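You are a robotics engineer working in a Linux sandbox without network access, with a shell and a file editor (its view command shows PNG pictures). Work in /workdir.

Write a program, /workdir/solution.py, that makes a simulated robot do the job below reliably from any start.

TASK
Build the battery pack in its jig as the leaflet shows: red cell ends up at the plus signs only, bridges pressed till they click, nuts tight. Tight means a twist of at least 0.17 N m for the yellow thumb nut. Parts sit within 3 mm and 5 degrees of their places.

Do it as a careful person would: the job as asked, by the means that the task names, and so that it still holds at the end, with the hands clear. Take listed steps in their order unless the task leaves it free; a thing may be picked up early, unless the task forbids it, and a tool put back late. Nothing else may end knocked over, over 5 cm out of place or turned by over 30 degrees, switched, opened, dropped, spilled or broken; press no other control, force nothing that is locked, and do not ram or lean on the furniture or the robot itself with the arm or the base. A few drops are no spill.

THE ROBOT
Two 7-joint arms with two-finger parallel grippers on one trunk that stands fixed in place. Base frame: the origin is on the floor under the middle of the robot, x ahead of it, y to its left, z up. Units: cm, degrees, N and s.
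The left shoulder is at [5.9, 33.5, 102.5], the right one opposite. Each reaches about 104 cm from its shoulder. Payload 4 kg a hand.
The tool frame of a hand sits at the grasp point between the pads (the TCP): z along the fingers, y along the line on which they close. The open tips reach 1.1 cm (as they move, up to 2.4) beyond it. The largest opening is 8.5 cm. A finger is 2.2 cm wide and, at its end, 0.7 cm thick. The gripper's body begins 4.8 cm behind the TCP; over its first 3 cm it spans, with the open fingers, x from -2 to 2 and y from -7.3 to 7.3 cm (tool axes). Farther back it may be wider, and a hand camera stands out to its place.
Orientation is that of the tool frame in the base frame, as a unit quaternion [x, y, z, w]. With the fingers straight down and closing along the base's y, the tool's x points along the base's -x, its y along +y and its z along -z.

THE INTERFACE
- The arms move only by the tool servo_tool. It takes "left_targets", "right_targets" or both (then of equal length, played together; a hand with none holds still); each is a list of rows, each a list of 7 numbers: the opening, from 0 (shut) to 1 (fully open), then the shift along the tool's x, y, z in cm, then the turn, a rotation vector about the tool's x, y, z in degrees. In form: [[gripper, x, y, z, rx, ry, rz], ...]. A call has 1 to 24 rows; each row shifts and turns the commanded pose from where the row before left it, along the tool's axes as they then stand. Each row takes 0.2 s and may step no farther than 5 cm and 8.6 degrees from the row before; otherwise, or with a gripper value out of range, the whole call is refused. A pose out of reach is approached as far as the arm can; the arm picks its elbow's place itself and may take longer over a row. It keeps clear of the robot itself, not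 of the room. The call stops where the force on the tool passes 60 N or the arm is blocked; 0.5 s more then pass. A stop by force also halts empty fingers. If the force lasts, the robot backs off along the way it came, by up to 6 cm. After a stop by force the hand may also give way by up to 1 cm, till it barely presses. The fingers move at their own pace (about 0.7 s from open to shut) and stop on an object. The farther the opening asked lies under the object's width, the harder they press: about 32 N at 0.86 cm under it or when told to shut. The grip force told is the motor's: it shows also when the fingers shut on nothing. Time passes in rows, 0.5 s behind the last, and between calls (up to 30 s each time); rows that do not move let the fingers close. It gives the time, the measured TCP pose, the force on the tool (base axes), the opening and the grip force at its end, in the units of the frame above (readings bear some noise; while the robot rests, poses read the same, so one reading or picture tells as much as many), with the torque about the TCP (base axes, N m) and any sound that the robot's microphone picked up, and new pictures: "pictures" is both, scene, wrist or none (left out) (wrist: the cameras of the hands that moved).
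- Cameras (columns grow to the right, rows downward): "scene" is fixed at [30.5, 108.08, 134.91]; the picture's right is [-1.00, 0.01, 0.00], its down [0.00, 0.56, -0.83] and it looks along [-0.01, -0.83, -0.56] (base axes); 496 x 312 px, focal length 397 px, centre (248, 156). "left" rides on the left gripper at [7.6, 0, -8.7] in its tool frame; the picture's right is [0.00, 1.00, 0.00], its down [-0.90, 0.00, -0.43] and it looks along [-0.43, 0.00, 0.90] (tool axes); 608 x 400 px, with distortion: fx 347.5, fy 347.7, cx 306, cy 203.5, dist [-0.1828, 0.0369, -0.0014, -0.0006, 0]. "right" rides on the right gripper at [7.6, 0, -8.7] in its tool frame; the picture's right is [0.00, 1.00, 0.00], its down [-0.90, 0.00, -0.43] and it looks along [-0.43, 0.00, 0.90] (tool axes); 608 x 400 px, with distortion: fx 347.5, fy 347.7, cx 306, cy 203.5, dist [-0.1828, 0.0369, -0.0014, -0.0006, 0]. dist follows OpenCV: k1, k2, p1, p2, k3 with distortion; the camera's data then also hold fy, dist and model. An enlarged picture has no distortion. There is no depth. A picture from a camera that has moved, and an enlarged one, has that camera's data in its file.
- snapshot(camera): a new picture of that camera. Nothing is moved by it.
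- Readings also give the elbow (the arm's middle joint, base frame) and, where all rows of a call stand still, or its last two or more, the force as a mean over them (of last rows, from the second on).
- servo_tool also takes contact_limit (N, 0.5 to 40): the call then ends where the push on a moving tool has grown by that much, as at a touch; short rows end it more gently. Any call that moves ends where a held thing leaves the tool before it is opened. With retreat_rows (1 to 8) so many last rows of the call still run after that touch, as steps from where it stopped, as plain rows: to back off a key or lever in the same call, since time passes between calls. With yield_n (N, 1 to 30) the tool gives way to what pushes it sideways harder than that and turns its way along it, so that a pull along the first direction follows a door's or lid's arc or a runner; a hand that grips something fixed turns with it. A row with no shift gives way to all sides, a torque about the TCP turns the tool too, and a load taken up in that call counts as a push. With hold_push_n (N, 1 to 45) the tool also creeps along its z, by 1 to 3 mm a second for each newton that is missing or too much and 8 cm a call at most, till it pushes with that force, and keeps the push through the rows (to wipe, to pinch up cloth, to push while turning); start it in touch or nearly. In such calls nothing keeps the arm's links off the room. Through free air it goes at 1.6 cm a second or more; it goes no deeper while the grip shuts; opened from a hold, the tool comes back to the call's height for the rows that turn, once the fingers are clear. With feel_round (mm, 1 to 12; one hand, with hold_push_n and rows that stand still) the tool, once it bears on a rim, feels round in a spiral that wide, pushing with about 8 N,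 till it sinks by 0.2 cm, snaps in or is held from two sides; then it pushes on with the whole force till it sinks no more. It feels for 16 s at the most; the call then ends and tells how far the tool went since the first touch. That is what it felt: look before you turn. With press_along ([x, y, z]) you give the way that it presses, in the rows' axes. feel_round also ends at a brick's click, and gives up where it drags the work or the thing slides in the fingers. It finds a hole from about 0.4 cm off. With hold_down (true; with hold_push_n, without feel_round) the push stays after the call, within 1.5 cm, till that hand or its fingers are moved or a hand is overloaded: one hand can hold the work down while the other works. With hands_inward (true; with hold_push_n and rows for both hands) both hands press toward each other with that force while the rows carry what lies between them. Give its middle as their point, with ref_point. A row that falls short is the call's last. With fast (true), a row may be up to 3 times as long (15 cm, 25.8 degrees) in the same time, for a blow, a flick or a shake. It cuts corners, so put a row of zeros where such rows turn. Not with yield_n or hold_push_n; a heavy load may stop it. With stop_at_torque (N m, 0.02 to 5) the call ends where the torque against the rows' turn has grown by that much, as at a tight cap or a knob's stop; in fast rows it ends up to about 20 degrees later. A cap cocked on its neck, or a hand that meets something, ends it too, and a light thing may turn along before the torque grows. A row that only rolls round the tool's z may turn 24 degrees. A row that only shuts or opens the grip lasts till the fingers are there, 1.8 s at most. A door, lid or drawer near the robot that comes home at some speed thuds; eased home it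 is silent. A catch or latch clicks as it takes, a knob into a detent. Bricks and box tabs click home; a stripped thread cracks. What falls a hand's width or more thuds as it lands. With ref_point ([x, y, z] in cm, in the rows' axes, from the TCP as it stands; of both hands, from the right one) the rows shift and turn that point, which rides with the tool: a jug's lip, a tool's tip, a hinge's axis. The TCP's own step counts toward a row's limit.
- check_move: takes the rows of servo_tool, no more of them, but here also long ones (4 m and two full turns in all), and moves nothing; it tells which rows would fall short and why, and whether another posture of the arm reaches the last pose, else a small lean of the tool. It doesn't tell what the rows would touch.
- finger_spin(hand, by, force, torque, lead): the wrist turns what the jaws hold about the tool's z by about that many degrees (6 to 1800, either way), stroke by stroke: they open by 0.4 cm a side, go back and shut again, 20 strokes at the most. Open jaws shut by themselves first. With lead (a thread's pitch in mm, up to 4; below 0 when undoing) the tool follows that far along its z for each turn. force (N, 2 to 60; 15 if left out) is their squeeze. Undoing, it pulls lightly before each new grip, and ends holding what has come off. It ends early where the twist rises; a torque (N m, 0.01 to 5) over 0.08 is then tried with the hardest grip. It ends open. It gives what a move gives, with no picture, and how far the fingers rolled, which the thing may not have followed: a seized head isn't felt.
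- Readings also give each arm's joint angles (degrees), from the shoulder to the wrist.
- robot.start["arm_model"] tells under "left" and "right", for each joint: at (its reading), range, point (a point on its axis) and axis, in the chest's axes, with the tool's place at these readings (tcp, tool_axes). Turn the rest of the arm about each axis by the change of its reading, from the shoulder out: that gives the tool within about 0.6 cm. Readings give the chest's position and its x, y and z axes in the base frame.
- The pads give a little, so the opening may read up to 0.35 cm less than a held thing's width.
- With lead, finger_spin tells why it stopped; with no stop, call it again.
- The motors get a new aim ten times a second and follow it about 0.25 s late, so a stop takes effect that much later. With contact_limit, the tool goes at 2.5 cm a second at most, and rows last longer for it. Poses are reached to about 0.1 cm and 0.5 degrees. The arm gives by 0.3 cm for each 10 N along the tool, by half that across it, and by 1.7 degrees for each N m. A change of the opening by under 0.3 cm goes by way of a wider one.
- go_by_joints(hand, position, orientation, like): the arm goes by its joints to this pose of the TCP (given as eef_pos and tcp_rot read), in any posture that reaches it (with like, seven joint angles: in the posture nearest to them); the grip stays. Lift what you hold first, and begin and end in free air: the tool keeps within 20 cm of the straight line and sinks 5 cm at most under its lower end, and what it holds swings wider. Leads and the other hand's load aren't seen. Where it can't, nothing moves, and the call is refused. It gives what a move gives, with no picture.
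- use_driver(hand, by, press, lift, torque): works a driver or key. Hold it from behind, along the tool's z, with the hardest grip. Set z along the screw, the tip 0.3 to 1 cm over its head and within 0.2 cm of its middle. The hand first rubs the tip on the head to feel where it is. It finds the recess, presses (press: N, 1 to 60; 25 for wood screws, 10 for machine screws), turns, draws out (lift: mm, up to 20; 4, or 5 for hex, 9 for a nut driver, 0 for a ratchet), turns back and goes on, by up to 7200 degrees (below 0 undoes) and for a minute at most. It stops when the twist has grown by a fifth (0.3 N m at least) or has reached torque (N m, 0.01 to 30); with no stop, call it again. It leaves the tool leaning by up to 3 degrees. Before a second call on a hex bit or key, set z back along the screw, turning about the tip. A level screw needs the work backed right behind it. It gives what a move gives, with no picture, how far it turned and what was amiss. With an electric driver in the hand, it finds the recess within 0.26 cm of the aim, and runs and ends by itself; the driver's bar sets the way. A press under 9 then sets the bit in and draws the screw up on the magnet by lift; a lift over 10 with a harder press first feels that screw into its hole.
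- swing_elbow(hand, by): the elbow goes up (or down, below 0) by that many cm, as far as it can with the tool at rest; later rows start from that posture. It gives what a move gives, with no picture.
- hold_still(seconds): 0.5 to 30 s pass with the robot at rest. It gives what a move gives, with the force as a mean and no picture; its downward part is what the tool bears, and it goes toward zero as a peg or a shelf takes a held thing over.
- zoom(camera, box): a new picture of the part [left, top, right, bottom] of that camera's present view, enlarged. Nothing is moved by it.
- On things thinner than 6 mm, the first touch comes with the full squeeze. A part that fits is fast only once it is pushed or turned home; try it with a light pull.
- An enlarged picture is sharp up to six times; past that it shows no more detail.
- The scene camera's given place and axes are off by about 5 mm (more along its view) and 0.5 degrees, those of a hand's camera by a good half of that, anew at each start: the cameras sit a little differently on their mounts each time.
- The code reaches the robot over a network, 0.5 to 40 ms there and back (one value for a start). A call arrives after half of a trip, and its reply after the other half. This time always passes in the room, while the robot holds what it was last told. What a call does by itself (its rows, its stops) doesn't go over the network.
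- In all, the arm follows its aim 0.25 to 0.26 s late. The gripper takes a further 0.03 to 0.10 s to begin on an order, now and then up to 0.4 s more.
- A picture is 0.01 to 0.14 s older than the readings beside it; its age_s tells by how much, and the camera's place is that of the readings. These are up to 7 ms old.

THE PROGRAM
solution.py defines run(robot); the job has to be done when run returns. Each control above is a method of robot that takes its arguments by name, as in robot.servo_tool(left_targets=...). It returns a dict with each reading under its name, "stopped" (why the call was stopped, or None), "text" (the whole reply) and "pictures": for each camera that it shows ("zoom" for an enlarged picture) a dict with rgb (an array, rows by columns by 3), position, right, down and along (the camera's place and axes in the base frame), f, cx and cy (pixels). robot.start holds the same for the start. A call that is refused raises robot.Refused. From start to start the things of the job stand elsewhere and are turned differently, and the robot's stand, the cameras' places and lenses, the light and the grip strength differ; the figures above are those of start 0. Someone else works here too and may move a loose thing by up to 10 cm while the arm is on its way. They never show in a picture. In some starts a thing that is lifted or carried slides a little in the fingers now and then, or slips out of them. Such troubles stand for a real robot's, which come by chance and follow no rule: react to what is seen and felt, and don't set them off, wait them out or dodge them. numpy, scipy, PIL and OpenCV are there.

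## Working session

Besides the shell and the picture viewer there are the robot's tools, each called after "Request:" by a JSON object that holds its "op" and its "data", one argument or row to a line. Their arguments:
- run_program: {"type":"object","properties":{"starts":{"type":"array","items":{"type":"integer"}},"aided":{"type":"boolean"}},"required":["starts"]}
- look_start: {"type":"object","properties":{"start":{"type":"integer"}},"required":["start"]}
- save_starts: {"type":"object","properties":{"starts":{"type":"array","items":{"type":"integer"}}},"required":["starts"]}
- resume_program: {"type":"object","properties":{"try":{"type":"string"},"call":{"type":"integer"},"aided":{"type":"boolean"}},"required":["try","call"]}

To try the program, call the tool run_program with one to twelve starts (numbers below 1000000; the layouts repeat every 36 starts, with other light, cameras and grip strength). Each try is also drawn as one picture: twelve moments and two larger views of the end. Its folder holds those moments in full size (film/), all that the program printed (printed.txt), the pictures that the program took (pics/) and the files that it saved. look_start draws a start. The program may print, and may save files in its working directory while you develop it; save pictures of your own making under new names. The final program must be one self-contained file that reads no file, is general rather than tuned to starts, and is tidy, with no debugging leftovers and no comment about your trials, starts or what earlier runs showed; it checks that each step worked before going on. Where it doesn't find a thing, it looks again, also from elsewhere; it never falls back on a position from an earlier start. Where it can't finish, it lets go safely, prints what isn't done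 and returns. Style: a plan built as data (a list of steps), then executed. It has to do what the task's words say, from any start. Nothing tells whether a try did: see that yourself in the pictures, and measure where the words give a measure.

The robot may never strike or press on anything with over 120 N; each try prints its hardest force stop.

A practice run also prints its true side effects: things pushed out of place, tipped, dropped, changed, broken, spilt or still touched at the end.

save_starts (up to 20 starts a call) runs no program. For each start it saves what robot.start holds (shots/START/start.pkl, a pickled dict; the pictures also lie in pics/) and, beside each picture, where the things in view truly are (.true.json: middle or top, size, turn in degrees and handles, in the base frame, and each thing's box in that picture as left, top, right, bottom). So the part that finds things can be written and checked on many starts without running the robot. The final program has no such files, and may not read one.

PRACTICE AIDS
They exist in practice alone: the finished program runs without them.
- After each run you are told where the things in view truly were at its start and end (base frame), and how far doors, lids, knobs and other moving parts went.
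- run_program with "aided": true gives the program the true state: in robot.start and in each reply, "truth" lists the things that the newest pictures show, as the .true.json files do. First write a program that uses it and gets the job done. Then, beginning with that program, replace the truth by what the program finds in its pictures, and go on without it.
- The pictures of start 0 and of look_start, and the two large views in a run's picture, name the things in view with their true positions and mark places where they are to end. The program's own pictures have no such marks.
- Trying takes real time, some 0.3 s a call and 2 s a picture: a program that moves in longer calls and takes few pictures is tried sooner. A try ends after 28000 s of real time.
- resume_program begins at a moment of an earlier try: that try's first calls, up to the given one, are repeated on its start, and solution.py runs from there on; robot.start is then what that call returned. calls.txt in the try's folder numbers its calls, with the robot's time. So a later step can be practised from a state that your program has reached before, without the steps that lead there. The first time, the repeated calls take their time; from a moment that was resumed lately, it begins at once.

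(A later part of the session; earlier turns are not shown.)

View /workdir/m.png

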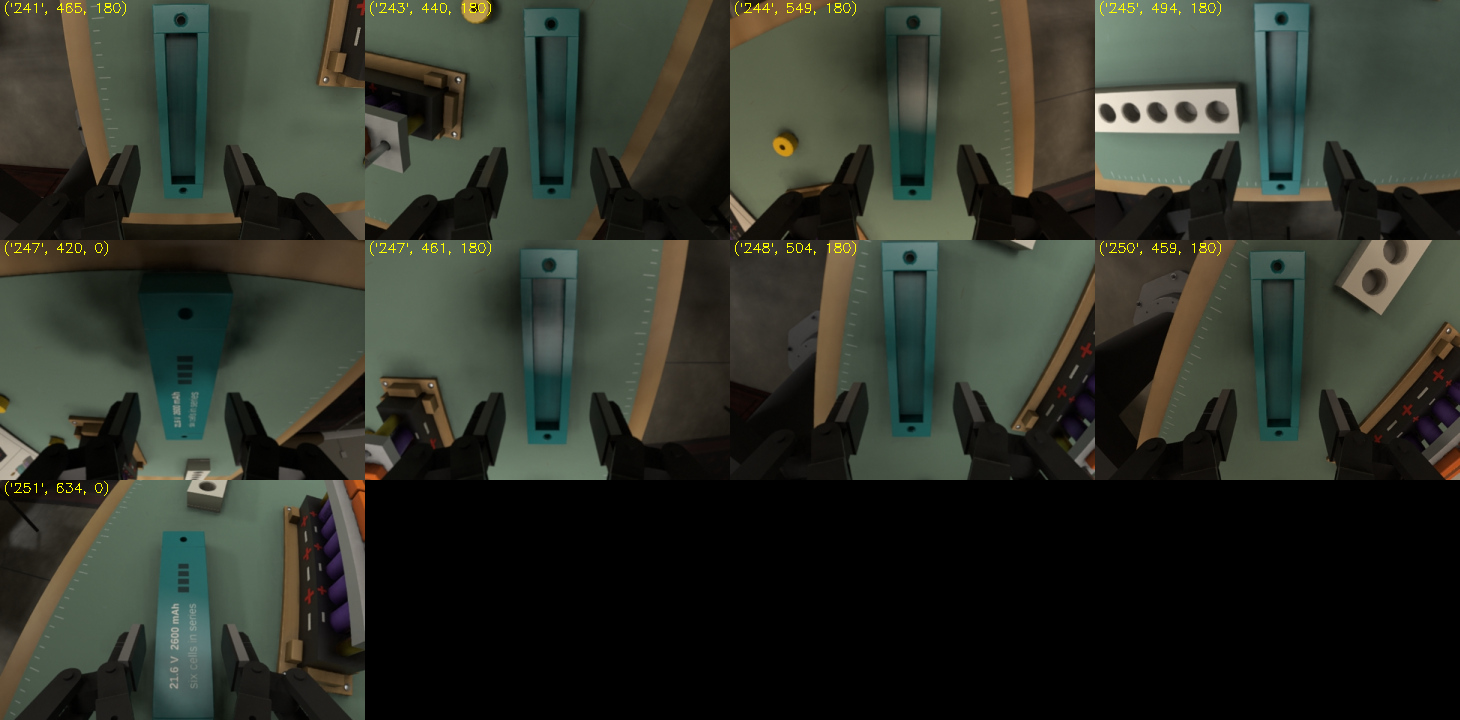

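```bash
cd /workdir; ls; wc -l src/*.py; cat src/50_bench.py
```

```text
build.sh
dev
layouts.png
m.png
m2.png
pics
reach.py
runs
sheet.py
sheet_left.png
sheet_scene.png
shots
solution.py
src
start0
summ.py
summ2.py
t.py
    13 src/00_head.py
   123 src/10_math.py
    94 src/15_parts.py
   114 src/20_view.py
   220 src/30_arm.py
    58 src/32_hand.py
   115 src/40_fit.py
   122 src/41_spot.py
    72 src/42_base.py
    72 src/43_stray.py
   201 src/50_bench.py
   256 src/60_choose.py
   224 src/70_looking.py
   243 src/80_building.py
    88 src/85_nuts.py
    56 src/90_plan.py
  2071 total

# ---------------------------------------------------------------- what is where on the bench

WORK_RADIUS = 52.0
MAP_SIZE = 130, 180
MAP = grid(np.arange(MAP_SIZE[0]), np.arange(MAP_SIZE[1]) - 90, 0)
LEAFLET_SURFACE = np.vstack([board(np.linspace(-21, 21, 29), np.linspace(0, 29.7, 30)),
                             grid((-21, 21), np.arange(20), 0.1),
                             *(grid(np.linspace(-21, 21, 15), 14.85 + 4.45 * s, 26.5 * (1 - s))
                               for s in np.linspace(0, 1, 10))])
POST_SURFACE = np.vstack([circle(0.5 if z < SLEEVE_TOP else 0.3, z, x, 8)[:, :3]
                          for x in POSTS for z in np.arange(POST_TIP, SIGN_Z, -0.4)])


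@dataclass(eq=False)
class Part:
    """A thing and its pose; sharpness is the pixels to a centimetre at which that was measured."""
    shape: Shape
    pose: np.ndarray
    sharpness: float = 0.0

    @property
    def place(self):
        return self.pose[:3, 3]

    @property
    def on_end(self):
        """Whether it is a bar that stands on its end, where its faces are in shade."""
        return self.shape.extent(self.pose)[2] > 16

    def surface(self):
        return apply(self.pose, self.shape.surface)

    def update(self, seen):
        self.pose = min((seen.pose @ spin for spin in self.shape.spins), key=lambda T: turn_between(T, self.pose))
        self.sharpness = seen.sharpness

    def in_view(self, view):
        return view.shows(view.project(self.surface())).mean()

    def overlaps(self, other):
        inner = apply(inverse(self.pose), other.place + 0.6 * (other.surface() - other.place))
        return (np.abs(inner) < np.array(self.shape.size) / 2).all(1).any()

    def gap_to(self, other):
        return np.linalg.norm(self.surface()[:, None] - other.surface(), axis=2).min()

    def stands_on(self, point, margin=0.0):
        """Whether the point lies over or under this upright thing."""
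        return (np.abs(apply(inverse(self.pose), point)[:2]) < np.array(self.shape.size[:2]) / 2 + margin).all()


class Bench:
    """The base, the leaflet, the loose parts and the fitted ones, as last seen."""

    def __init__(self, base):
        self.base = base
        self.leaflet = None
        self.loose, self.fitted = [], []
        self.mat_seen = np.zeros(len(MAP), bool)

    @property
    def level(self):
        return self.base[2, 3]

    def all_of(self, shape):
        return [part for part in self.loose if part.shape is shape]

    def lacks(self, shape):
        return shape.count - sum(part.shape is shape for part in self.loose + self.fitted)

    def note_rest(self, shape, T):
        """Note a part that a hand has put down; no picture places a bar on end as well as the hand did."""
        self.loose.append(Part(shape, T, 30.0 if Part(shape, T).on_end else 5.0))

    def askew(self, part):
        """Whether it lies in some other way than standing on the table or in the rack."""
        return abs(part.pose[2, 2]) < 0.995 or part.place[2] - part.shape.size[2] / 2 > self.level + RACK_FLOOR + 0.3

    def on_mat(self, points):
        index = np.rint(points[:, :2] - MAP[0, :2]).astype(int)
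        return self.mat_seen.reshape(MAP_SIZE)[tuple(index.clip(0, np.array(MAP_SIZE) - 1).T)].all()

    def jig(self):
        return Part(JIG, self.base @ pose(UP * JIG.size[2] / 2))

    def obstacles(self, but=None):
        """Points on everything that a hand must keep off."""
        parts = [self.jig(), Part(BASE, self.base @ pose(UP * SIGN_Z / 2)), *self.loose, *self.fitted]
        points = [apply(self.base, POST_SURFACE), *(part.surface() for part in parts if part is not but)]
        return np.vstack(points if self.leaflet is None else [*points, apply(self.leaflet, LEAFLET_SURFACE)])

    def find_leaflet(self, views):
        if self.leaflet is None:
            steps = np.arange(-36, 37, LEAFLET_REST.step)
            found = spot(views, LEAFLET_REST, self.base[:3, 3] + grid(steps, steps, 0), 0.25)
            self.leaflet = found[0][1] if found else None
        if self.leaflet is not None:
            steps = np.arange(-3, 3.1, 0.4)
            found = spot(views, LEAFLET_REST, self.leaflet[:3, 3] + grid(steps, steps, 0), 0.25,
                         heading(self.leaflet[:3, 0]) + np.arange(-5, 5.1, 1.0))
            self.leaflet = found[0][1] if found else self.leaflet

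    def measure_leaflet(self, views):
        if self.leaflet is not None:
            T, edges = fit_edges(views, BOARD, self.leaflet @ BOARD_ON_LEAFLET, (2, 2, 0, 0, 0, 4), self.leaflet)
            self.leaflet = T @ inverse(BOARD_ON_LEAFLET) if edges > 0.6 else self.leaflet

    def measure(self, view, shape, guess, slack):
        """The part near a guess, fitted to its edges, and the share of them that is found."""
        under = flat(*guess[:2, 3], self.level, heading(guess[:3, 0]))
        round_it = apply(under, border(*np.add(shape.size[:2], 1), 0, 0.5))
        wood, mat = (view.test(round_it, (colour,))[1].sum() for colour in ("wood", "mat"))
        racked = shape is CELL and upright(guess) and any(rack.stands_on(guess[:3, 3]) for rack in self.all_of(RACK))
        foot = self.level + (RACK_FLOOR if racked else -MAT_THICKNESS * (wood > 4 * mat + 3))
        level = squared(guess)
        drop = level[2, 3] - shape.extent(level)[2] / 2 - foot
        if abs(drop) < 0.45 and turn_between(level, guess) < 5:
            guess = shifted(level, -UP * drop)
        floor = self.level + RACK.size[2] + 0.3 if racked else -math.inf
        turn = 0.0 if shape.round and abs(guess[2, 2]) > 0.995 else math.degrees(2 * slack / max(shape.size))
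        T, edges = fit_edges([view], shape, guess, (slack, slack, 0, 0, 0, turn), floor=floor)
        return Part(shape, T, view.scale(T[:3, 3]) * edges * Part(shape, T).in_view(view)), edges

    def sightings(self, view, shapes):
        """The loose parts of these shapes in a picture; no two of them claim the same pixels."""
        def mistaken(new):
            own = view.cover(new.surface()) & view.mask(new.shape.colours)
            return (own & fitted).sum() > 0.3 * own.sum()

        def credit(new, edges):
            """It takes a clear picture to show that a part has another face up than was thought."""
            thought = next((part.pose[2, 2] for part in self.all_of(new.shape) if part.overlaps(new)), 1.0)
            clear = edges > 0.8 and new.shape is not SPACER
            return 1.0 if new.shape is CELL or abs(new.pose[2, 2] - thought) < 0.5 else 0.93 * clear

        fitted = np.any([view.hidden] + [view.cover(part.surface(), 1)
                                         for part in self.fitted if part.shape in shapes], 0)
        candidates = [(1.0, *self.measure(view, part.shape, part.pose, max(0.4, 3 / part.sharpness)))
                      for part in self.loose if part.shape in shapes and part.in_view(view) > 0.4]
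        for rest in (rest for rest in RESTS if rest.shape in shapes):
            places = likely_places(view, rest, self.level, self.base[:3, 3], WORK_RADIUS)
            for score, spotted in spot([view], rest, places)[:3 * rest.shape.count]:
                part, edges = self.measure(view, rest.shape, spotted @ pose(UP * rest.height, rest.turn), 0.6)
                if (edges > 0.65 and part.in_view(view) > 0.93 and not self.jig().stands_on(part.place)
                        and not mistaken(part)):
                    candidates.append((0.8 + 0.2 * score, part, edges))
        candidates += [(weight, *self.measure(view, part.shape, part.pose @ pose(turn=END_OVER_END), 0.6))
                       for weight, part, _ in candidates if part.shape in (BRIDGE, HOOD, NUT) and not self.askew(part)]
        candidates = [(weight * edges * credit(part, edges), part, edges) for weight, part, edges in candidates]
        found, claimed = [], np.zeros_like(view.hidden)
        for merit, part, edges in sorted(candidates, key=lambda candidate: -candidate[0]):
            covered = view.cover(part.surface()) & ~view.hidden
            coloured = covered.any() and view.mask(part.shape.colours)[covered].mean() > 0.25
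            if merit and edges > (0.4 if part.on_end else 0.52 if coloured else 0.7) and claimed[covered].mean() < 0.6:
                found.append(part)
                claimed |= covered
        return found

    def vanished(self, view, part):
        """Whether the picture shows the bare table where the part should be."""
        inner = part.place + 0.7 * (part.surface() - part.place)
        (seen, bare), (_, own) = view.test(inner, TABLE), view.test(inner, part.shape.colours)
        return view.scale(part.place) > 6 and seen.mean() > 0.6 and (bare.sum() - 3 * own.sum()) > 0.65 * seen.sum()

    def hide_leaflet(self, view):
        """Leave the leaflet's drawings out of a picture, but not the parts that stand before them."""
        if self.leaflet is not None:
            covered = view.cover(apply(self.leaflet, LEAFLET_SURFACE))
            for part in self.loose:
                if (apply(inverse(self.leaflet), (view.eye, part.place)) @ BOARD_ON_LEAFLET[:3, 2] > 0).all():
                    covered &= ~view.cover(part.surface(), 2)
            view.hidden |= covered

    def unexplained(self, view, shape):
        """The patches of a shape's colours that no known thing accounts for."""
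        self.hide_leaflet(view)
        for part in self.loose + self.fitted:
            if part.shape.colours == shape.colours:
                view.hidden |= view.cover(part.surface(), 2)
        return list(patches(view, shape, self.level))

    def observe(self, view):
        """Bring the loose parts up to date with a picture. Gives those that it shows."""
        self.hide_leaflet(view)
        self.mat_seen |= view.test(MAP + UP * self.level, ("mat",))[1]
        shown = []
        for alike in ((RACK, SPACER), (HOOD,), (CELL,), (BRIDGE,), (NUT,)):
            wanted = [shape for shape in alike if sum(part.shape is shape for part in self.fitted) < shape.count]
            for new in self.sightings(view, wanted):
                rivals = [part for part in self.loose if part.shape in alike and part not in shown
                          and new.overlaps(part)]
                known = next((part for part in rivals if part.shape is new.shape), None)
                if known is None:
                    self.loose.append(new)
                elif new.sharpness > 0.8 * known.sharpness or gap_xy(known.place, new.place) > 6 / new.sharpness:
                    known.update(new)
                self.loose = [part for part in self.loose if part is known or part not in rivals]
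                shown.append(known or new)
        self.loose = [part for part in self.loose if part in shown or not self.vanished(view, part)]
        return shown
```

```bash
cd /workdir; cat src/00_head.py src/15_parts.py src/30_arm.py
```

```text
"""Builds the six-cell battery pack in its jig. Units: cm, degrees, N, s."""

import itertools
import math
from contextlib import suppress
from copy import copy
from dataclasses import dataclass, replace
from functools import cached_property

import cv2
import numpy as np
from scipy.optimize import least_squares
from scipy.spatial.transform import Rotation

# ---------------------------------------------------------------- the things, as measured

PITCH = 2.3
POCKETS = PITCH * (np.arange(6) - 2.5)
POSTS = np.array([-7.9, 7.9])
RACK_HOLES = 2.8 * (np.arange(6) - 2.5)
PLUS = np.arange(6) % 2 == 0
SIGN_Y, SIGN_Z = 1.55, 3.65
SPACER_MOUTHS = 0.37, 0.45  # a post's hole opens wider on the spacer's underside; nothing else tells its faces apart
POST_TIP, SLEEVE_TOP, RACK_FLOOR, MAT_THICKNESS = 10.9, 7.0, 0.4, 0.2


def circle(radius, z, x=0.0, count=24):
    """Points on a level circle, each with its outward direction."""
    out = np.array([bearing(360 * (i + 0.5) / count) for i in range(count)])
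    return np.hstack([out * radius + (x, 0, z), out])


def rectangle(length, width, z, step=0.4):
    """Points on a level rectangle, each with its outward direction."""
    def spread(size):
        count = max(round(size / step), 2)
        return (np.arange(count) + 0.5) * size / count - size / 2
    return np.array([(x, s * width / 2, z, 0, s, 0) for s in (-1, 1) for x in spread(length)]
                    + [(s * length / 2, y, z, s, 0, 0) for s in (-1, 1) for y in spread(width)])


def grid(*axes):
    return np.array(list(itertools.product(*map(np.atleast_1d, axes))), float)


@dataclass(eq=False)
class Shape:
    """A kind of thing. Its axes sit in its middle, z up as it stands; a cell's z points to its red end."""
    name: str
    size: tuple
    colours: tuple
    count: int = 1
    round: bool = False
    body: tuple = None       # the heights between which its outline holds
    marks: tuple = ()        # holes and prints on its end faces
    grip_z: float = 0.0      # how far down the pads come
    side: tuple = None       # the turn that lays it on its side or stands it on end

    def extent(self, turn):
        """Its size along the table's axes when it is turned so."""
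        return np.abs(turn[:3, :3]) @ self.size

    def rim(self, z, step=0.4):
        length, width, _ = self.size
        return circle(width / 2, z, count=round(7 / step)) if self.round else rectangle(length, width, z, step)

    @cached_property
    def spins(self):
        """The turns about its z that leave it looking the same."""
        return [flat(0, 0, 0, yaw) for yaw in (range(0, 360, 15) if self.round else (0, 180))]

    @cached_property
    def corners(self):
        """Points whose hull is its outline from any side."""
        x, y, _ = np.array(self.size) / 2
        low, high = self.body
        body = [circle(y, z)[:, :3] if self.round else grid((-x, x), (-y, y), z) for z in (low, high)]
        return np.vstack(body + [mark[::2, :3] for mark in self.marks if not low <= mark[0, 2] <= high])

    @cached_property
    def surface(self):
        length, width, height = self.size
        step = 0.45 if length < 9 else 0.7
        top = grid(np.arange(step - length / 2, length / 2 - step / 2, step), (-width / 5, width / 5), height / 2)
        levels = np.linspace(-height / 2, height / 2, math.ceil(height / step) + 1)
        return np.vstack([top, *(self.rim(z, step)[:, :3] for z in levels)])


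def holes(radius, z, places):
    return tuple(circle(radius, z, x) for x in places)


CELL = Shape("cell", (1.78, 1.78, 6.5), ("purple", "red"), 6, True, (-3.21, 3.15),
             (circle(0.37, 3.25), circle(0.69, -3.25)), 1.2, (0, 90, 0))
SPACER = Shape("spacer", (18.0, 4.0, 1.0), ("pale",), 1, False, (-0.5, 0.5),
               holes(0.96, 0.5, POCKETS) + holes(0.34, 0.5, POSTS) + holes(0.97, -0.5, POCKETS)
               + holes(0.4, -0.5, POSTS), -0.25, (0, 90, 0))
BRIDGE = Shape("bridge", (4.25, 1.94, 1.5), ("orange",), 3, False, (-0.34, 0.63),
               (rectangle(3.0, 0.56, 0.75, 0.3), *holes(0.72, -0.65, (-1.15, 1.15))), -0.1, (90, 0, 0))
HOOD = Shape("hood", (17.94, 3.97, 1.8), ("teal",), 1, False, (-0.87, 0.9),
             (*holes(0.31, 0.9, POSTS), *holes(0.48, -0.87, POSTS), rectangle(14.0, 2.35, -0.87)), -0.45, (0, 90, 0))
NUT = Shape("nut", (2.21, 2.21, 1.4), ("yellow",), 2, True, (-0.34, 0.7),
            (circle(0.3, 0.7), circle(0.3, -0.7), circle(0.7, -0.7)), -0.35, (0, 90, 0))
RACK = Shape("rack", (17.4, 4.0, 2.0), ("pale",), 1, False, (-1.0, 1.0), holes(1.02, 1.0, RACK_HOLES))
BASE = Shape("base", (18.0, 4.0, SIGN_Z), ("dark",))
BOARD = Shape("leaflet's board", (42.0, 29.7, 0.1), ("pale",), 1, False, (-0.05, 0.05))
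JIG = Shape("jig", (21.0, 6.6, 2.2), ("wood",))

# ---------------------------------------------------------------- the arms

MAX_GAP = 8.5
ROW_CM, ROW_DEG, ROLL_DEG, MAX_ROWS = 4.5, 8.3, 23.0, 24
CARRYING_PACE = 0.6
FOLDED_REACH, LEAST_SHOULDER_ANGLE = 29.0, 11.0
ELBOW_DRIFT, OFF_THE_OTHER_ARM = 11.0, 22.0
PARK_JOINTS = [-46, 16, 0, 80, 0, 84, 0]
CAMERA_AT = np.array([7.6, 0.0, -8.7])
CAMERA_LOOKS = unit([-0.43, 0.0, 0.90])


class Arm:
    """One arm: what it can reach, and its moves as rows for the servo."""

    def __init__(self, robot, side):
        self.robot, self.side = robot, side
        self.readings = dict(robot.start)
        self.model = model = robot.start["arm_model"][side]
        self.chest = chest = pose(robot.start["chest position"], np.array(robot.start["chest axes"]).T)
        joints = apply(chest, model["point"])
        self.shoulder = np.array([*joints[0, :2], joints[1, 2]])
        self.upper = np.linalg.norm(joints[3] - joints[1])
        self.fore = np.linalg.norm(joints[5] - joints[3])
        self.hand = np.linalg.norm(apply(chest, model["tcp"]) - joints[5])
        self.span = self.upper + self.fore - 0.6
        self.bend_limit = model["range"][5][1] - 4.0
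        self.roll_sign = np.sign(np.dot(model["axis"][6], model["tool_axes"][2]))
        self.aim = self.tool
        self.opening = min(self.gap, MAX_GAP)
        self.camera_error = np.zeros(6)
        self.base = self.mat_colour = None
        self.load = None
        self.outward = np.sign(self.shoulder[1])
        self.park = pose((35, 64 * self.outward, 108), tool_turn(226 * self.outward))

    def read(self, name):
        return self.readings[f"{self.side}_{name}"]

    @property
    def tool(self):
        return pose(self.read("eef_pos"), Rotation.from_quat(self.read("tcp_rot")).as_matrix())

    @property
    def gap(self):
        return self.read("finger_gap")

    def wrist(self, T):
        return T[:3, 3] - self.hand * T[:3, 2]

    def elbow(self, T):
        """The elbow's highest place for this pose of the tool."""
        line = self.wrist(T) - self.shoulder
        length = np.clip(np.linalg.norm(line), 12.0, self.upper + self.fore - 1e-3)
        along = (self.upper ** 2 - self.fore ** 2 + length ** 2) / (2 * length)
        line = unit(line)
        return self.shoulder + along * line + math.sqrt(self.upper ** 2 - along ** 2) * unit(UP - line[2] * line)

    def roll(self, T):
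        """The last joint's angle about the tool's z: 0 with the camera away from the elbow."""
        forearm = T[:3, :3].T @ (self.wrist(T) - self.elbow(T))
        return -heading(forearm)

    def overreach(self, T):
        """How far the wrist is too far out from the shoulder, and how far too near to it or over it."""
        x, y, z = self.wrist(T) - self.shoulder
        elbow = self.upper * bearing(90 - LEAST_SHOULDER_ANGLE)
        farthest, folded, overhead = np.sqrt(np.maximum(
            [self.span ** 2 - z ** 2, FOLDED_REACH ** 2 - z ** 2, self.fore ** 2 - (z - elbow[1]) ** 2], 0))
        return math.hypot(x, y) - farthest, max(folded, elbow[0] + overhead) - math.hypot(x, y)

    def reaches(self, T, spare=0.0, roll_limit=152.0):
        wrist = self.wrist(T)
        too_far = np.linalg.norm(wrist - self.shoulder) > self.span - spare + 1e-6
        crowded = min(gap_xy(wrist * (1, -1, 1), own) for own in (self.shoulder, self.park[:3, 3])) < OFF_THE_OTHER_ARM
        if too_far or crowded or self.overreach(T)[1] > 0.5 - 2 * min(spare, 0):
            return False
        bend = angle_between(wrist - self.elbow(T), T[:3, 2])
        return 8.0 < bend < self.bend_limit and abs(self.roll(T)) < roll_limit

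    def way_to(self, T, start=None):
        """A rough measure of the way between two poses: 1 for half a metre, or for a third of a turn."""
        start = self.aim if start is None else start
        return gap_xy(T[:3, 3], start[:3, 3]) / 50 + abs(self.roll(T) - self.roll(start)) / 120

    def within_reach(self, T):
        """T, moved level toward the shoulder or away from it as far as the arm asks for."""
        far, near = np.maximum(self.overreach(T), 0)
        return shifted(T, (near - far) * unit((self.wrist(T) - self.shoulder) * (1, 1, 0)))

    def split(self, T):
        """A pose as wrist place, lean and yaw, the yaw counted from the last joint's end stop."""
        lean = swing(-UP, T[:3, 2])
        yaw = heading((rot(-lean) @ T[:3, :3] @ FINGERS_DOWN)[:, 0])
        wrist = self.wrist(T)
        stop = heading(wrist - self.shoulder)
        if T is self.aim:
            expected = 180.0 - self.roll_sign * self.read("joint angles")[6]
        else:
            expected = 180.0 - self.roll(T)
        return np.array([*wrist, *lean, stop + expected + wrap(yaw - stop - expected)])

    def join(self, state):
        R = rot(state[3:6]) @ tool_turn(state[6])
        return pose(state[:3] + self.hand * R[:, 2], R)

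    def route(self, corners):
        """Poses a row apart through the corners; the wrist goes straight and never winds up."""
        states, pace = [self.split(T) for T in corners], CARRYING_PACE if self.load else 1.0
        legs = []
        for a, b in zip(states, states[1:]):
            way = max(np.linalg.norm(self.join(b)[:3, 3] - self.join(a)[:3, 3]) / ROW_CM,
                      np.linalg.norm((b - a)[:3]) / (1.5 * ROW_CM))
            legs.append((a, b, way / pace, np.linalg.norm((b - a)[3:]) / ROW_DEG))
        poses = []
        for a, b, way, turn in legs:
            rows = max(way, turn)
            if rows < 0.01:
                continue
            ease = min(0.5 / rows, 0.5) if way > 0.4 else 0.0
            shares = np.linspace(ease / 2, 1 - ease / 2, math.ceil(rows) + 1)
            poses += [self.within_reach(self.join(a + s * (b - a))) for s in shares if 0 < s < 1] + [self.join(b)]
        return poses

    def rows(self, poses, gap):
        rows, last = [], self.aim
        for T in poses:
            step = inverse(last) @ T
            turn = rotvec(step[:3, :3])
            rolls = np.abs(step[:3, 3]).max() < 1e-6 and np.abs(turn[:2]).max() < 1e-6
            count = max(1, math.ceil(np.linalg.norm(step[:3, 3]) / (ROW_CM + 0.4)),
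                        math.ceil(np.linalg.norm(turn) / (ROLL_DEG if rolls else ROW_DEG + 0.25)))
            for i in range(count):
                shift = rot(-turn * i / count) @ step[:3, 3] / count
                rows.append([round(float(v), 5) + 0.0 for v in (gap / MAX_GAP, *shift, *(turn / count))])
            last = T
        return rows

    def note(self, reply):
        self.readings.update(reply)
        return reply

    def follow(self, poses, gap=None, **options):
        """Go through the poses. Gives the last reply, with all that was heard in its text."""
        self.opening = self.opening if gap is None else gap
        rows, texts = self.rows(poses, self.opening), []
        for first in range(0, len(rows), MAX_ROWS):
            reply = self.note(self.robot.servo_tool(
                **{f"{self.side}_targets": rows[first:first + MAX_ROWS]}, **options))
            texts.append(reply["text"])
            if reply["stopped"]:
                break
        reply["text"] = "\n".join(texts)
        if "is now the measured one" in reply["text"] or "out of reach" in reply["text"]:
            self.aim = self.tool
        elif reply["stopped"] or "hold_push_n" in options:
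            nearest = min(poses, key=lambda T: np.linalg.norm(T[:3] - self.tool[:3]))
            self.aim = self.tool if "stop_at_torque" in options else pose(self.tool[:3, 3], nearest[:3, :3])
        else:
            self.aim = between(poses[-1], self.tool, 0.7)
        if self.load and self.opening == 0 and ("left the tool" in reply["text"] or self.gap < 0.8):
            shape, self.load = self.load.shape, None
            raise Dropped(shape, self.tool[:3, 3])
        return reply

    def go(self, *corners, gap=None):
        reply = self.follow(self.route([self.aim, *corners]) or corners[-1:], gap)
        miss = np.linalg.norm((self.tool - corners[-1])[:3, 3])
        if reply["stopped"] or miss > 2 or turn_between(self.tool, corners[-1]) > 5:
            raise FellShort(self, corners[-1], reply["stopped"] or "out of reach")

    def slide(self, T, step=1.5, **options):
        return self.follow(line(self.aim, T, step), **options)

    def tool_at(self, angles):
        """The tool's pose at these joint angles."""
        T = pose(self.model["tcp"], np.transpose(self.model["tool_axes"]))
        for joint in reversed(range(len(angles))):
            at, axis, point = (np.array(self.model[name][joint]) for name in ("at", "axis", "point"))
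            T = turned(T, axis * (angles[joint] - at), point)
        return self.chest @ T

    def by_joints(self, T, **posture):
        self.note(self.robot.go_by_joints(hand=self.side, position=T[:3, 3].tolist(),
                                          orientation=Rotation.from_matrix(T[:3, :3]).as_quat().tolist(), **posture))
        self.aim = self.tool

    def unwind(self):
        """Rise, go to the parking place by the joints, and there turn them step by step into the usual posture."""
        self.slide(self.within_reach(shifted(self.aim, UP * max((self.park - self.aim)[2, 3], 0))), 4.0)
        try:
            self.by_joints(self.park, like=PARK_JOINTS)
        except self.robot.Refused:
            self.by_joints(self.park)
            for angles in np.linspace(self.read("joint angles"), PARK_JOINTS, 7)[1:]:
                self.by_joints(self.tool_at(angles), like=angles.tolist())

    def keep_posture(self):
        """Unwind a shoulder or wrist that has flipped over, and swing a drifted elbow back up."""
        _, shoulder, _, _, _, wrist, _ = self.read("joint angles")
        with suppress(self.robot.Refused):
            if min(shoulder, wrist) < 0:
                self.unwind()
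            elif np.linalg.norm(self.read("elbow") - self.elbow(self.tool)) > ELBOW_DRIFT:
                self.note(self.robot.swing_elbow(hand=self.side, by=30))
                self.aim = self.tool

    def grip(self, gap):
        return self.follow([self.aim], gap)

    def hold(self, T):
        """Note that the load is at this pose; the pads keep it in their middle."""
        self.load.pose = inverse(self.tool) @ T
        self.load.pose[1, 3] = 0.0

    def viewpoint(self, target, yaw, distance, pitch=0.0):
        """The tool's pose from which the hand's camera has the target in its middle."""
        R = tool_turn(yaw, pitch)
        return pose(target - R @ (CAMERA_AT + distance * CAMERA_LOOKS), R)
```

```bash
cd /workdir; cat src/60_choose.py src/32_hand.py
```

```text
# ---------------------------------------------------------------- choosing a hand and a grip

PITCHES = (0, 7, -7, 14, -14, 22, -22, 30, -30, 38, -38, 45, -45, 52, -52, 57, 61, 65)
SKEWS = (0, 12, -12, 21, -21, 33, -33)  # shutting jaws turn a skew bridge straight
BAR_OFFSETS = (3, -3, 5.5, -5.5, 7.5, -7.5)
OPEN_BY, BARELY_OPEN_BY, RELEASE_BY = 1.3, 0.6, 0.9
ELBOW_ROOM = 2.5
EASY = 9.0
SHOVE_BY, STAND_OFF = 4.0, 0.4
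# pushed at one end, the leaflet turns about the other, and its middle moves by 4 cm
LEAFLET_END, LEAFLET_TOUCH, LEAFLET_STROKE, LEAFLET_TURN = 19.0, (19.0, -0.8, 1.6), (-1.2, 8.3, 0.0), 10.5
SHOVING_FACES = ((MAX_GAP, MAX_GAP / 2), (0.0, -1.35))  # the opening, and where the finger's face then is


@dataclass
class Seat:
    """Where a part is to sit, and from how far above it is guided in."""
    pose: np.ndarray
    depth: float
    on_pack: bool = False


@dataclass
class Transfer:
    """A way to take a part and bring it to a seat; the grip is the tool's pose in the part's axes."""
    cost: float
    arm: Arm
    part: Part
    take: np.ndarray
    grip: np.ndarray
    width: float
    gap: float
    seat: Seat = None


@dataclass
class Shove:
    """A way to push a thing aside with a finger: where the tool begins, its shift, and where the thing should end."""
    cost: float
    arm: Arm
    part: Part
    take: np.ndarray
    gap: float
    shift: np.ndarray
    goal: np.ndarray


def grip_from_above(shape, turn, pitch, along=0.0, lengthwise=False):
    """The tool's pose in the part's axes that holds it from above once it rests with this turn, and the width held."""
    R, size = tool_turn(90 * lengthwise, pitch), shape.extent(turn)
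    width = size[0 if lengthwise else 1]
    lowest = 0.0 if size[2] > 9 else max(0.3 - size[2] / 2, size[2] / 2 - 2.5)
    lowest = shape.grip_z if upright(turn) and not lengthwise else lowest
    tip = R[:, 2] * (1, 1, 0) + along * bearing(90 * lengthwise) + UP * (lowest + PAD_HALF * abs(R[2, 0]))
    return pose(turn=turn.T) @ pose(tip - tip_reach(width) * R[:, 2], R), width


def resting(shape, T):
    """The turn with which a part rests the same way up as at this pose."""
    return rot(shape.side) if not upright(T) else np.eye(3) if T[2, 2] > 0 else END_OVER_END


def turn_toward(shape, T, goal):
    """The next way to rest on the way from a pose to a goal; upside down, that is on its side."""
    return rot(shape.side) if T[2, 2] * goal[2, 2] < -0.35 else resting(shape, goal)


def backed_off(T, by):
    return T @ pose((0, 0, -by))


def cheapest(ways):
    return min((way for way in ways if way and way.cost < math.inf), key=lambda way: way.cost, default=None)


class Chooser:
    """Weighs the ways of taking and putting parts by reach, lean and room."""

    def __init__(self, bench, arms):
        self.bench, self.arms = bench, arms
        self.shunned = []
        self.tight = False

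    def effort(self, arm, room, T, gap, lift, slack=0.0):
        """What it costs to work at this pose and to rise straight from it; infinite if that can't be done."""
        top = shifted(T, UP * lift)
        if not all(arm.reaches(end, -slack, 152 + 20 * slack) for end in (top, T)):
            return math.inf
        things, table = room.round_hand(T, gap)
        for above in (top, backed_off(T, 3), backed_off(T, 6)):
            things = np.minimum(things, room.round_hand(above, gap)[0])
        if min(things[:4].min() / 0.15, things[4:].min() / 0.4, table[4:].min() / 0.5,
               room.round_forearm(arm, T) / 1.5) < (0.3 if self.tight else 1.0) - 2 * slack:
            return math.inf
        failures = sum(tried is arm and gap_xy(old[:3, 3], T[:3, 3]) < 3 and turn_between(old, T) < 25
                       for tried, old in self.shunned)
        return (angle_between(T[:3, 2], -UP) / 10 + 1.5 * ((1 - things / 1.5).clip(0) ** 2).sum() + 3 * failures
                + max(abs(arm.roll(T)) - 105, 0) / 25
                + max(np.linalg.norm(arm.wrist(top) - arm.shoulder) - arm.span + 3, 0) / 3)

    def take(self, arm, room, part, grip, width, leeway):
        """The cheapest way to get this grip on a loose part, higher by up to the leeway, or None."""
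        best = None
        for skew, spin in itertools.product(SKEWS[:5 if width > 3 else 7] if part.shape is BRIDGE else (0,),
                                            part.shape.spins):
            lying = turned(part.pose, UP * skew, part.place) @ spin
            T = lying @ grip
            gap = width + (BARELY_OPEN_BY if self.tight else OPEN_BY) + 3 * abs(math.sin(math.radians(skew)))
            tips = backed_off(T, -tip_reach(width))[2, 3] - np.abs(T[2, :2]) @ (PAD_HALF, gap / 2 + 0.7)
            sunk = max(room.level + (0.08 if self.tight else 0.22) - tips, 0)
            if abs(T[2, 1]) > 0.6 or T[2, 2] > -0.45 or sunk > leeway:
                continue
            T = shifted(T, UP * sunk)
            cost = abs(skew) / 6 + sunk + 8 * abs(T[2, 1]) + 0.5 * arm.way_to(T)
            if not best or cost < best.cost:
                cost += self.effort(arm, room, T, gap, 2.5)
                best = cheapest([best, Transfer(cost, arm, part, T, inverse(lying) @ T, width, gap)])
        return best

    def takes(self, room, part, turn, pitch, lengthwise=False):
        """The ways to take a part such that the tool leans by pitch once the part rests with this turn."""
        leeway = 0.35 if upright(part.pose) == upright(turn) else 1.35 if part.shape is SPACER else 1.0
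        offsets = BAR_OFFSETS if part.shape.extent(turn)[0] > 9 else (0.7, -0.7) * (lengthwise and part.shape.round)
        for arm, along in itertools.product(self.arms, (0, *offsets)):
            way = self.take(arm, room, part, *grip_from_above(part.shape, turn, pitch, along, lengthwise), leeway)
            if way:
                yield replace(way, cost=way.cost + abs(along) / 1.5 + lengthwise)

    def best_takes(self, room, part, turn):
        """The best few ways to take a part that is then to be set down on the table with this turn."""
        ways = [way for pitch in PITCHES if pitch > -40 or part.shape is CELL and upright(turn)
                for lengthwise in {False, part.shape is BRIDGE or not upright(turn)}
                for way in self.takes(room, part, turn, pitch, lengthwise)]
        return sorted(ways, key=lambda way: way.cost)[:8]

    def easiest_take(self, room, part):
        """The best way to take a part as it lies, or None."""
        return cheapest(self.best_takes(room, part, resting(part.shape, part.pose)))

    def put(self, room, way, seat):
        """The cost of the best way to seat a part that is held so, and the part's pose there."""
        ways = []
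        for T in (seat.pose @ spin for spin in way.part.shape.spins[:None if upright(seat.pose) else 1]):
            tool = T @ way.grip
            cost = self.effort(way.arm, room, tool, way.width + RELEASE_BY, seat.depth + 1.0)
            ways.append((cost + 0.5 * way.arm.way_to(tool, way.take)
                         + seat.on_pack * (angle_between(tool[:3, 2], -UP) / 13) ** 2, T))
        return min(ways, key=lambda way: way[0])

    def direct(self, room, part, seat, pitches=PITCHES):
        """The best transfer of a part to a seat in one go, or None."""
        if self.bench.askew(part) or part.pose[2, 2] * seat.pose[2, 2] < 0:
            return None
        best = None
        for pitch in pitches:
            if best and best.cost < abs(pitch) / 5:
                break
            for way in self.takes(room, part, resting(part.shape, seat.pose), pitch):
                if not best or way.cost < best.cost:
                    best = cheapest([best, replace(way, cost=way.cost + self.put(room, way, seat)[0], seat=seat)])
        return best

    def rests_for(self, room, part, turn, briefly=False):
        """Free places on the mat where a part can wait with this turn, the nearest first. Bars find few."""
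        bench, shape = self.bench, part.shape
        spacing, clearance = (2, 1.0 if briefly else ELBOW_ROOM) if shape.extent(turn)[0] > 9 else (4, ELBOW_ROOM)
        height, outline = bench.level + shape.extent(turn)[2] / 2, shape.surface + 0.4 * unit(shape.surface)
        places = MAP[bench.mat_seen & (MAP[:, :2] % spacing == 0).all(1)] + UP * height
        for place in sorted(places, key=lambda place: gap_xy(place, part.place)):
            if gap_xy(place, bench.base[:3, 3]) < 32 and any(
                    arm.reaches(pose(place + UP * 7, tool_turn(heading(arm.shoulder - place)))) for arm in self.arms):
                for yaw in np.arange(0, 360 if not upright(turn) else 30 if shape.round else 180, 7.5 * spacing):
                    T = flat(*place, yaw) @ pose(turn=turn)
                    if bench.on_mat(apply(T, outline)) and room.round_part(shape, T, False) > clearance:
                        yield Seat(T, 0.5)

    def onward(self, room, part, seat):
        """The best way on from a resting place: to the seat, or else a take that turns the part toward it."""
        if seat and part.pose[2, 2] * seat.pose[2, 2] > 0.9:
            return self.direct(room, part, seat, PITCHES[:7])
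        return cheapest(self.best_takes(room, part, turn_toward(part.shape, part.pose, (seat or part).pose)))

    def by_way_of_a_rest(self, room, part, seat=None):
        """The best transfer to a resting place from which a part can go on, turning it if possible; or None."""
        turns = turn_toward(part.shape, part.pose, (seat or part).pose), resting(part.shape, part.pose)
        found = []
        for turn in turns[:1 if np.allclose(*turns) else 2]:
            takes = self.best_takes(room, part, turn)
            for rest in itertools.islice(self.rests_for(room, part, turn, bool(seat)), 400 if takes else 0):
                first = cheapest(replace(way, cost=way.cost + self.put(room, way, rest)[0], seat=rest) for way in takes)
                second = first and self.onward(room, Part(part.shape, rest.pose), seat)
                if second:
                    found.append(replace(first, cost=first.cost + second.cost))
                if len(found) > 11:
                    break
            if found:
                break
        return cheapest(found)

    def clearing(self, parts):
        """The best transfer that takes away a loose part which hems these in, or hems that one in; or None."""
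        near = [other for other in self.bench.loose
                if other not in parts and other.shape is not RACK and min(map(other.gap_to, parts)) < ELBOW_ROOM - 0.1]
        best = cheapest(self.by_way_of_a_rest(Room(self.bench, other), other) for other in near)
        return best or (self.clearing(parts + near) if near else None)

    def shove(self, room, part, toward):
        """The best way to push a part off toward a heading, if it can be taken after that; or None."""
        ahead, outline, crowd = bearing(toward), part.surface() - part.place, Room(self.bench)
        squaring = wrap(toward - heading(part.pose[:3, np.abs(part.pose[2, :3]).argmin()]), 90)
        goal = shifted(turned(part.pose, UP * squaring, part.place), SHOVE_BY * ahead)
        inward = ahead @ unit(self.bench.base[:3, 3] - part.place) > 0.3
        if not (inward or self.bench.on_mat(apply(goal, part.shape.surface))) or any(
                room.round_part(part.shape, T, False) < 0.1 for T in line(part.pose, goal, 1.0, 15)):
            return None
        rear, ways = (outline @ ahead)[np.abs(outline @ bearing(toward + 90)) < 2].min() - STAND_OFF, []
        for arm, side, pitch, (gap, face) in itertools.product(self.arms, (90, -90), PITCHES, SHOVING_FACES):
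            R = tool_turn(toward + side, pitch)
            tip = (part.place + R[:, 2] + (rear + face) * ahead) * (1, 1, 0) + UP * PAD_HALF * abs(R[2, 0])
            T = pose(tip + UP * (room.level + 0.3) - tip_reach(gap) * R[:, 2], R)
            cost = (self.effort(arm, crowd, T, gap, 2.5) + abs(squaring) * max(part.shape.size) / 60
                    + self.effort(arm, room, shifted(T, SHOVE_BY * ahead), gap, 2.5))
            ways.append(Shove(cost, arm, part, T, gap, SHOVE_BY * ahead, goal))
        first = cheapest(ways)
        second = first and self.easiest_take(room, Part(part.shape, goal))
        return second and replace(first, cost=first.cost + second.cost)

    def leaflet_shove(self, parts, end):
        """The best way to push one end of the leaflet back, if one of these parts can be taken after that; or None."""
        stood, later = self.bench.leaflet, copy(self.bench)
        later.leaflet = turned(stood, UP * end * LEAFLET_TURN, apply(stood, (-end * LEAFLET_END, 0, 0)))
        if not any(self.easiest_take(Room(later, part), part) for part in parts):
            return None
        touch, stroke = np.array([LEAFLET_TOUCH, LEAFLET_STROKE]) * (end, 1, 1) @ stood[:3, :3].T
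        before, after, ways = Room(self.bench), Room(later), []
        for arm, yaw, pitch in itertools.product(self.arms, range(0, 360, 10), PITCHES):
            R = tool_turn(yaw, pitch)
            T = pose(stood[:3, 3] + touch - tip_reach(0) * R[:, 2], R)
            cost = sum(self.effort(arm, room, shifted(T, share * stroke), 0.0, 0.0)
                       for room, share in ((before, 0), (after, 0.45), (after, 0.85)))
            ways.append(Shove(cost, arm, None, T, 0.0, stroke, later.leaflet))
        return cheapest(ways)

    def transfer(self, parts, seat):
        """The best next way to get one of these parts toward a seat, or None. Tight ways and shoves come last."""
        rooms = [(Room(self.bench, part), part) for part in parts]
        for self.tight in (False, True):
            best = cheapest(self.direct(room, part, seat) for room, part in rooms)
            if not best or best.cost > EASY:
                best = cheapest([best, *(self.by_way_of_a_rest(room, part, seat) for room, part in rooms)])
            best = best or self.clearing(parts)
            if best:
                return best
        return cheapest(self.shove(room, part, toward) for room, part in rooms if not self.easiest_take(room, part)
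                        for toward in range(0, 360, 8))

# ---------------------------------------------------------------- the room that a hand takes

PAD_HALF, FOREARM_RADIUS, FAR = 1.1, 5.5, 3.0
# from and to along the tool's x, y and z: palm, body, sensor box, camera, wrist module, wrist
HAND_BODY = [(-2, 2, -3, 3, -9, -4.8), (-3.8, 3.8, -4, 4, -17, -9.3), (-5.3, -3.3, -1.9, 1.9, -12.4, -8.3),
             (3.8, 10.2, -1.7, 1.7, -12, -8.2), (3.8, 8.3, -4.6, 4.6, -17.5, -14.3), (-4.4, 4.4, -4.4, 4.4, -36, -17)]


def tip_reach(gap):
    """How far the finger tips stand beyond the TCP at this opening."""
    return math.sqrt(5.715 ** 2 - (gap / 2 - 0.55) ** 2) - 3.29


def finger_blocks(gap):
    h, tip = gap / 2, tip_reach(gap)
    links = [(PAD_HALF, h, h + 0.75, tip - 3.8, tip), (PAD_HALF, h, h + 1.35, tip - 3.8, tip - 0.8),
             (1.8, h - 0.1, h + 3.3, tip - 5.5, tip - 3.8),
             (2.0, 0.8, max(h + 3.2, h / 4 + 5.2), tip - 7.5, tip - 5.5), (2.0, 0.0, h / 4 + 6.3, -9.5, tip - 7.5)]
    return np.array([(-x, x, *sorted((s * near, s * far)), back, front)
                     for x, near, far, back, front in links for s in (1, -1)]).reshape(-1, 3, 2)


def block_distances(T, blocks, points, level):
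    """How far each block, given in the axes of T, is from the nearest point, and how far from the table."""
    middles, halves = blocks.mean(2), (blocks[..., 1] - blocks[..., 0]) / 2
    local = apply(inverse(T), points)
    local = local[((local > blocks[..., 0].min(0) - FAR) & (local < blocks[..., 1].max(0) + FAR)).all(1)]
    beyond = np.abs(local[:, None] - middles) - halves
    distances = np.linalg.norm(beyond.clip(0), axis=2) + beyond.max(2, initial=-math.inf).clip(None, 0)
    return distances.min(0, initial=FAR), apply(T, middles)[:, 2] - halves @ np.abs(T[2, :3]) - level


class Room:
    """The free room on the bench, for a hand and what it holds; one part may be left out."""

    def __init__(self, bench, but=None):
        self.points, self.level = bench.obstacles(but), bench.level
        self.tall = self.points[self.points[:, 2] > self.level + POST_TIP + 1]

    def round_hand(self, T, gap):
        return block_distances(T, np.vstack([finger_blocks(gap), np.reshape(HAND_BODY, (-1, 3, 2))]),
                               self.points, self.level)

    def round_part(self, shape, T, table=True):
        block = np.array(shape.size)[None, :, None] * (-0.5, 0.5)
        return float(np.min(block_distances(T, block, self.points, self.level)[:1 + table]))

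    def round_forearm(self, arm, T):
        wrist = arm.wrist(T)
        line, points = arm.elbow(T) - wrist, self.tall - wrist
        along = np.clip(points @ line / (line @ line), 0, 1)
        return np.linalg.norm(points - along[:, None] * line, axis=1).min(initial=math.inf) - FOREARM_RADIUS

    def on_the_way(self, arm, T, gap):
        """The least room round the hand, the forearm and the load at this pose."""
        least = min(np.min(self.round_hand(T, gap)), self.round_forearm(arm, T))
        return min(least, self.round_part(arm.load.shape, T @ arm.load.pose)) if arm.load else least
```

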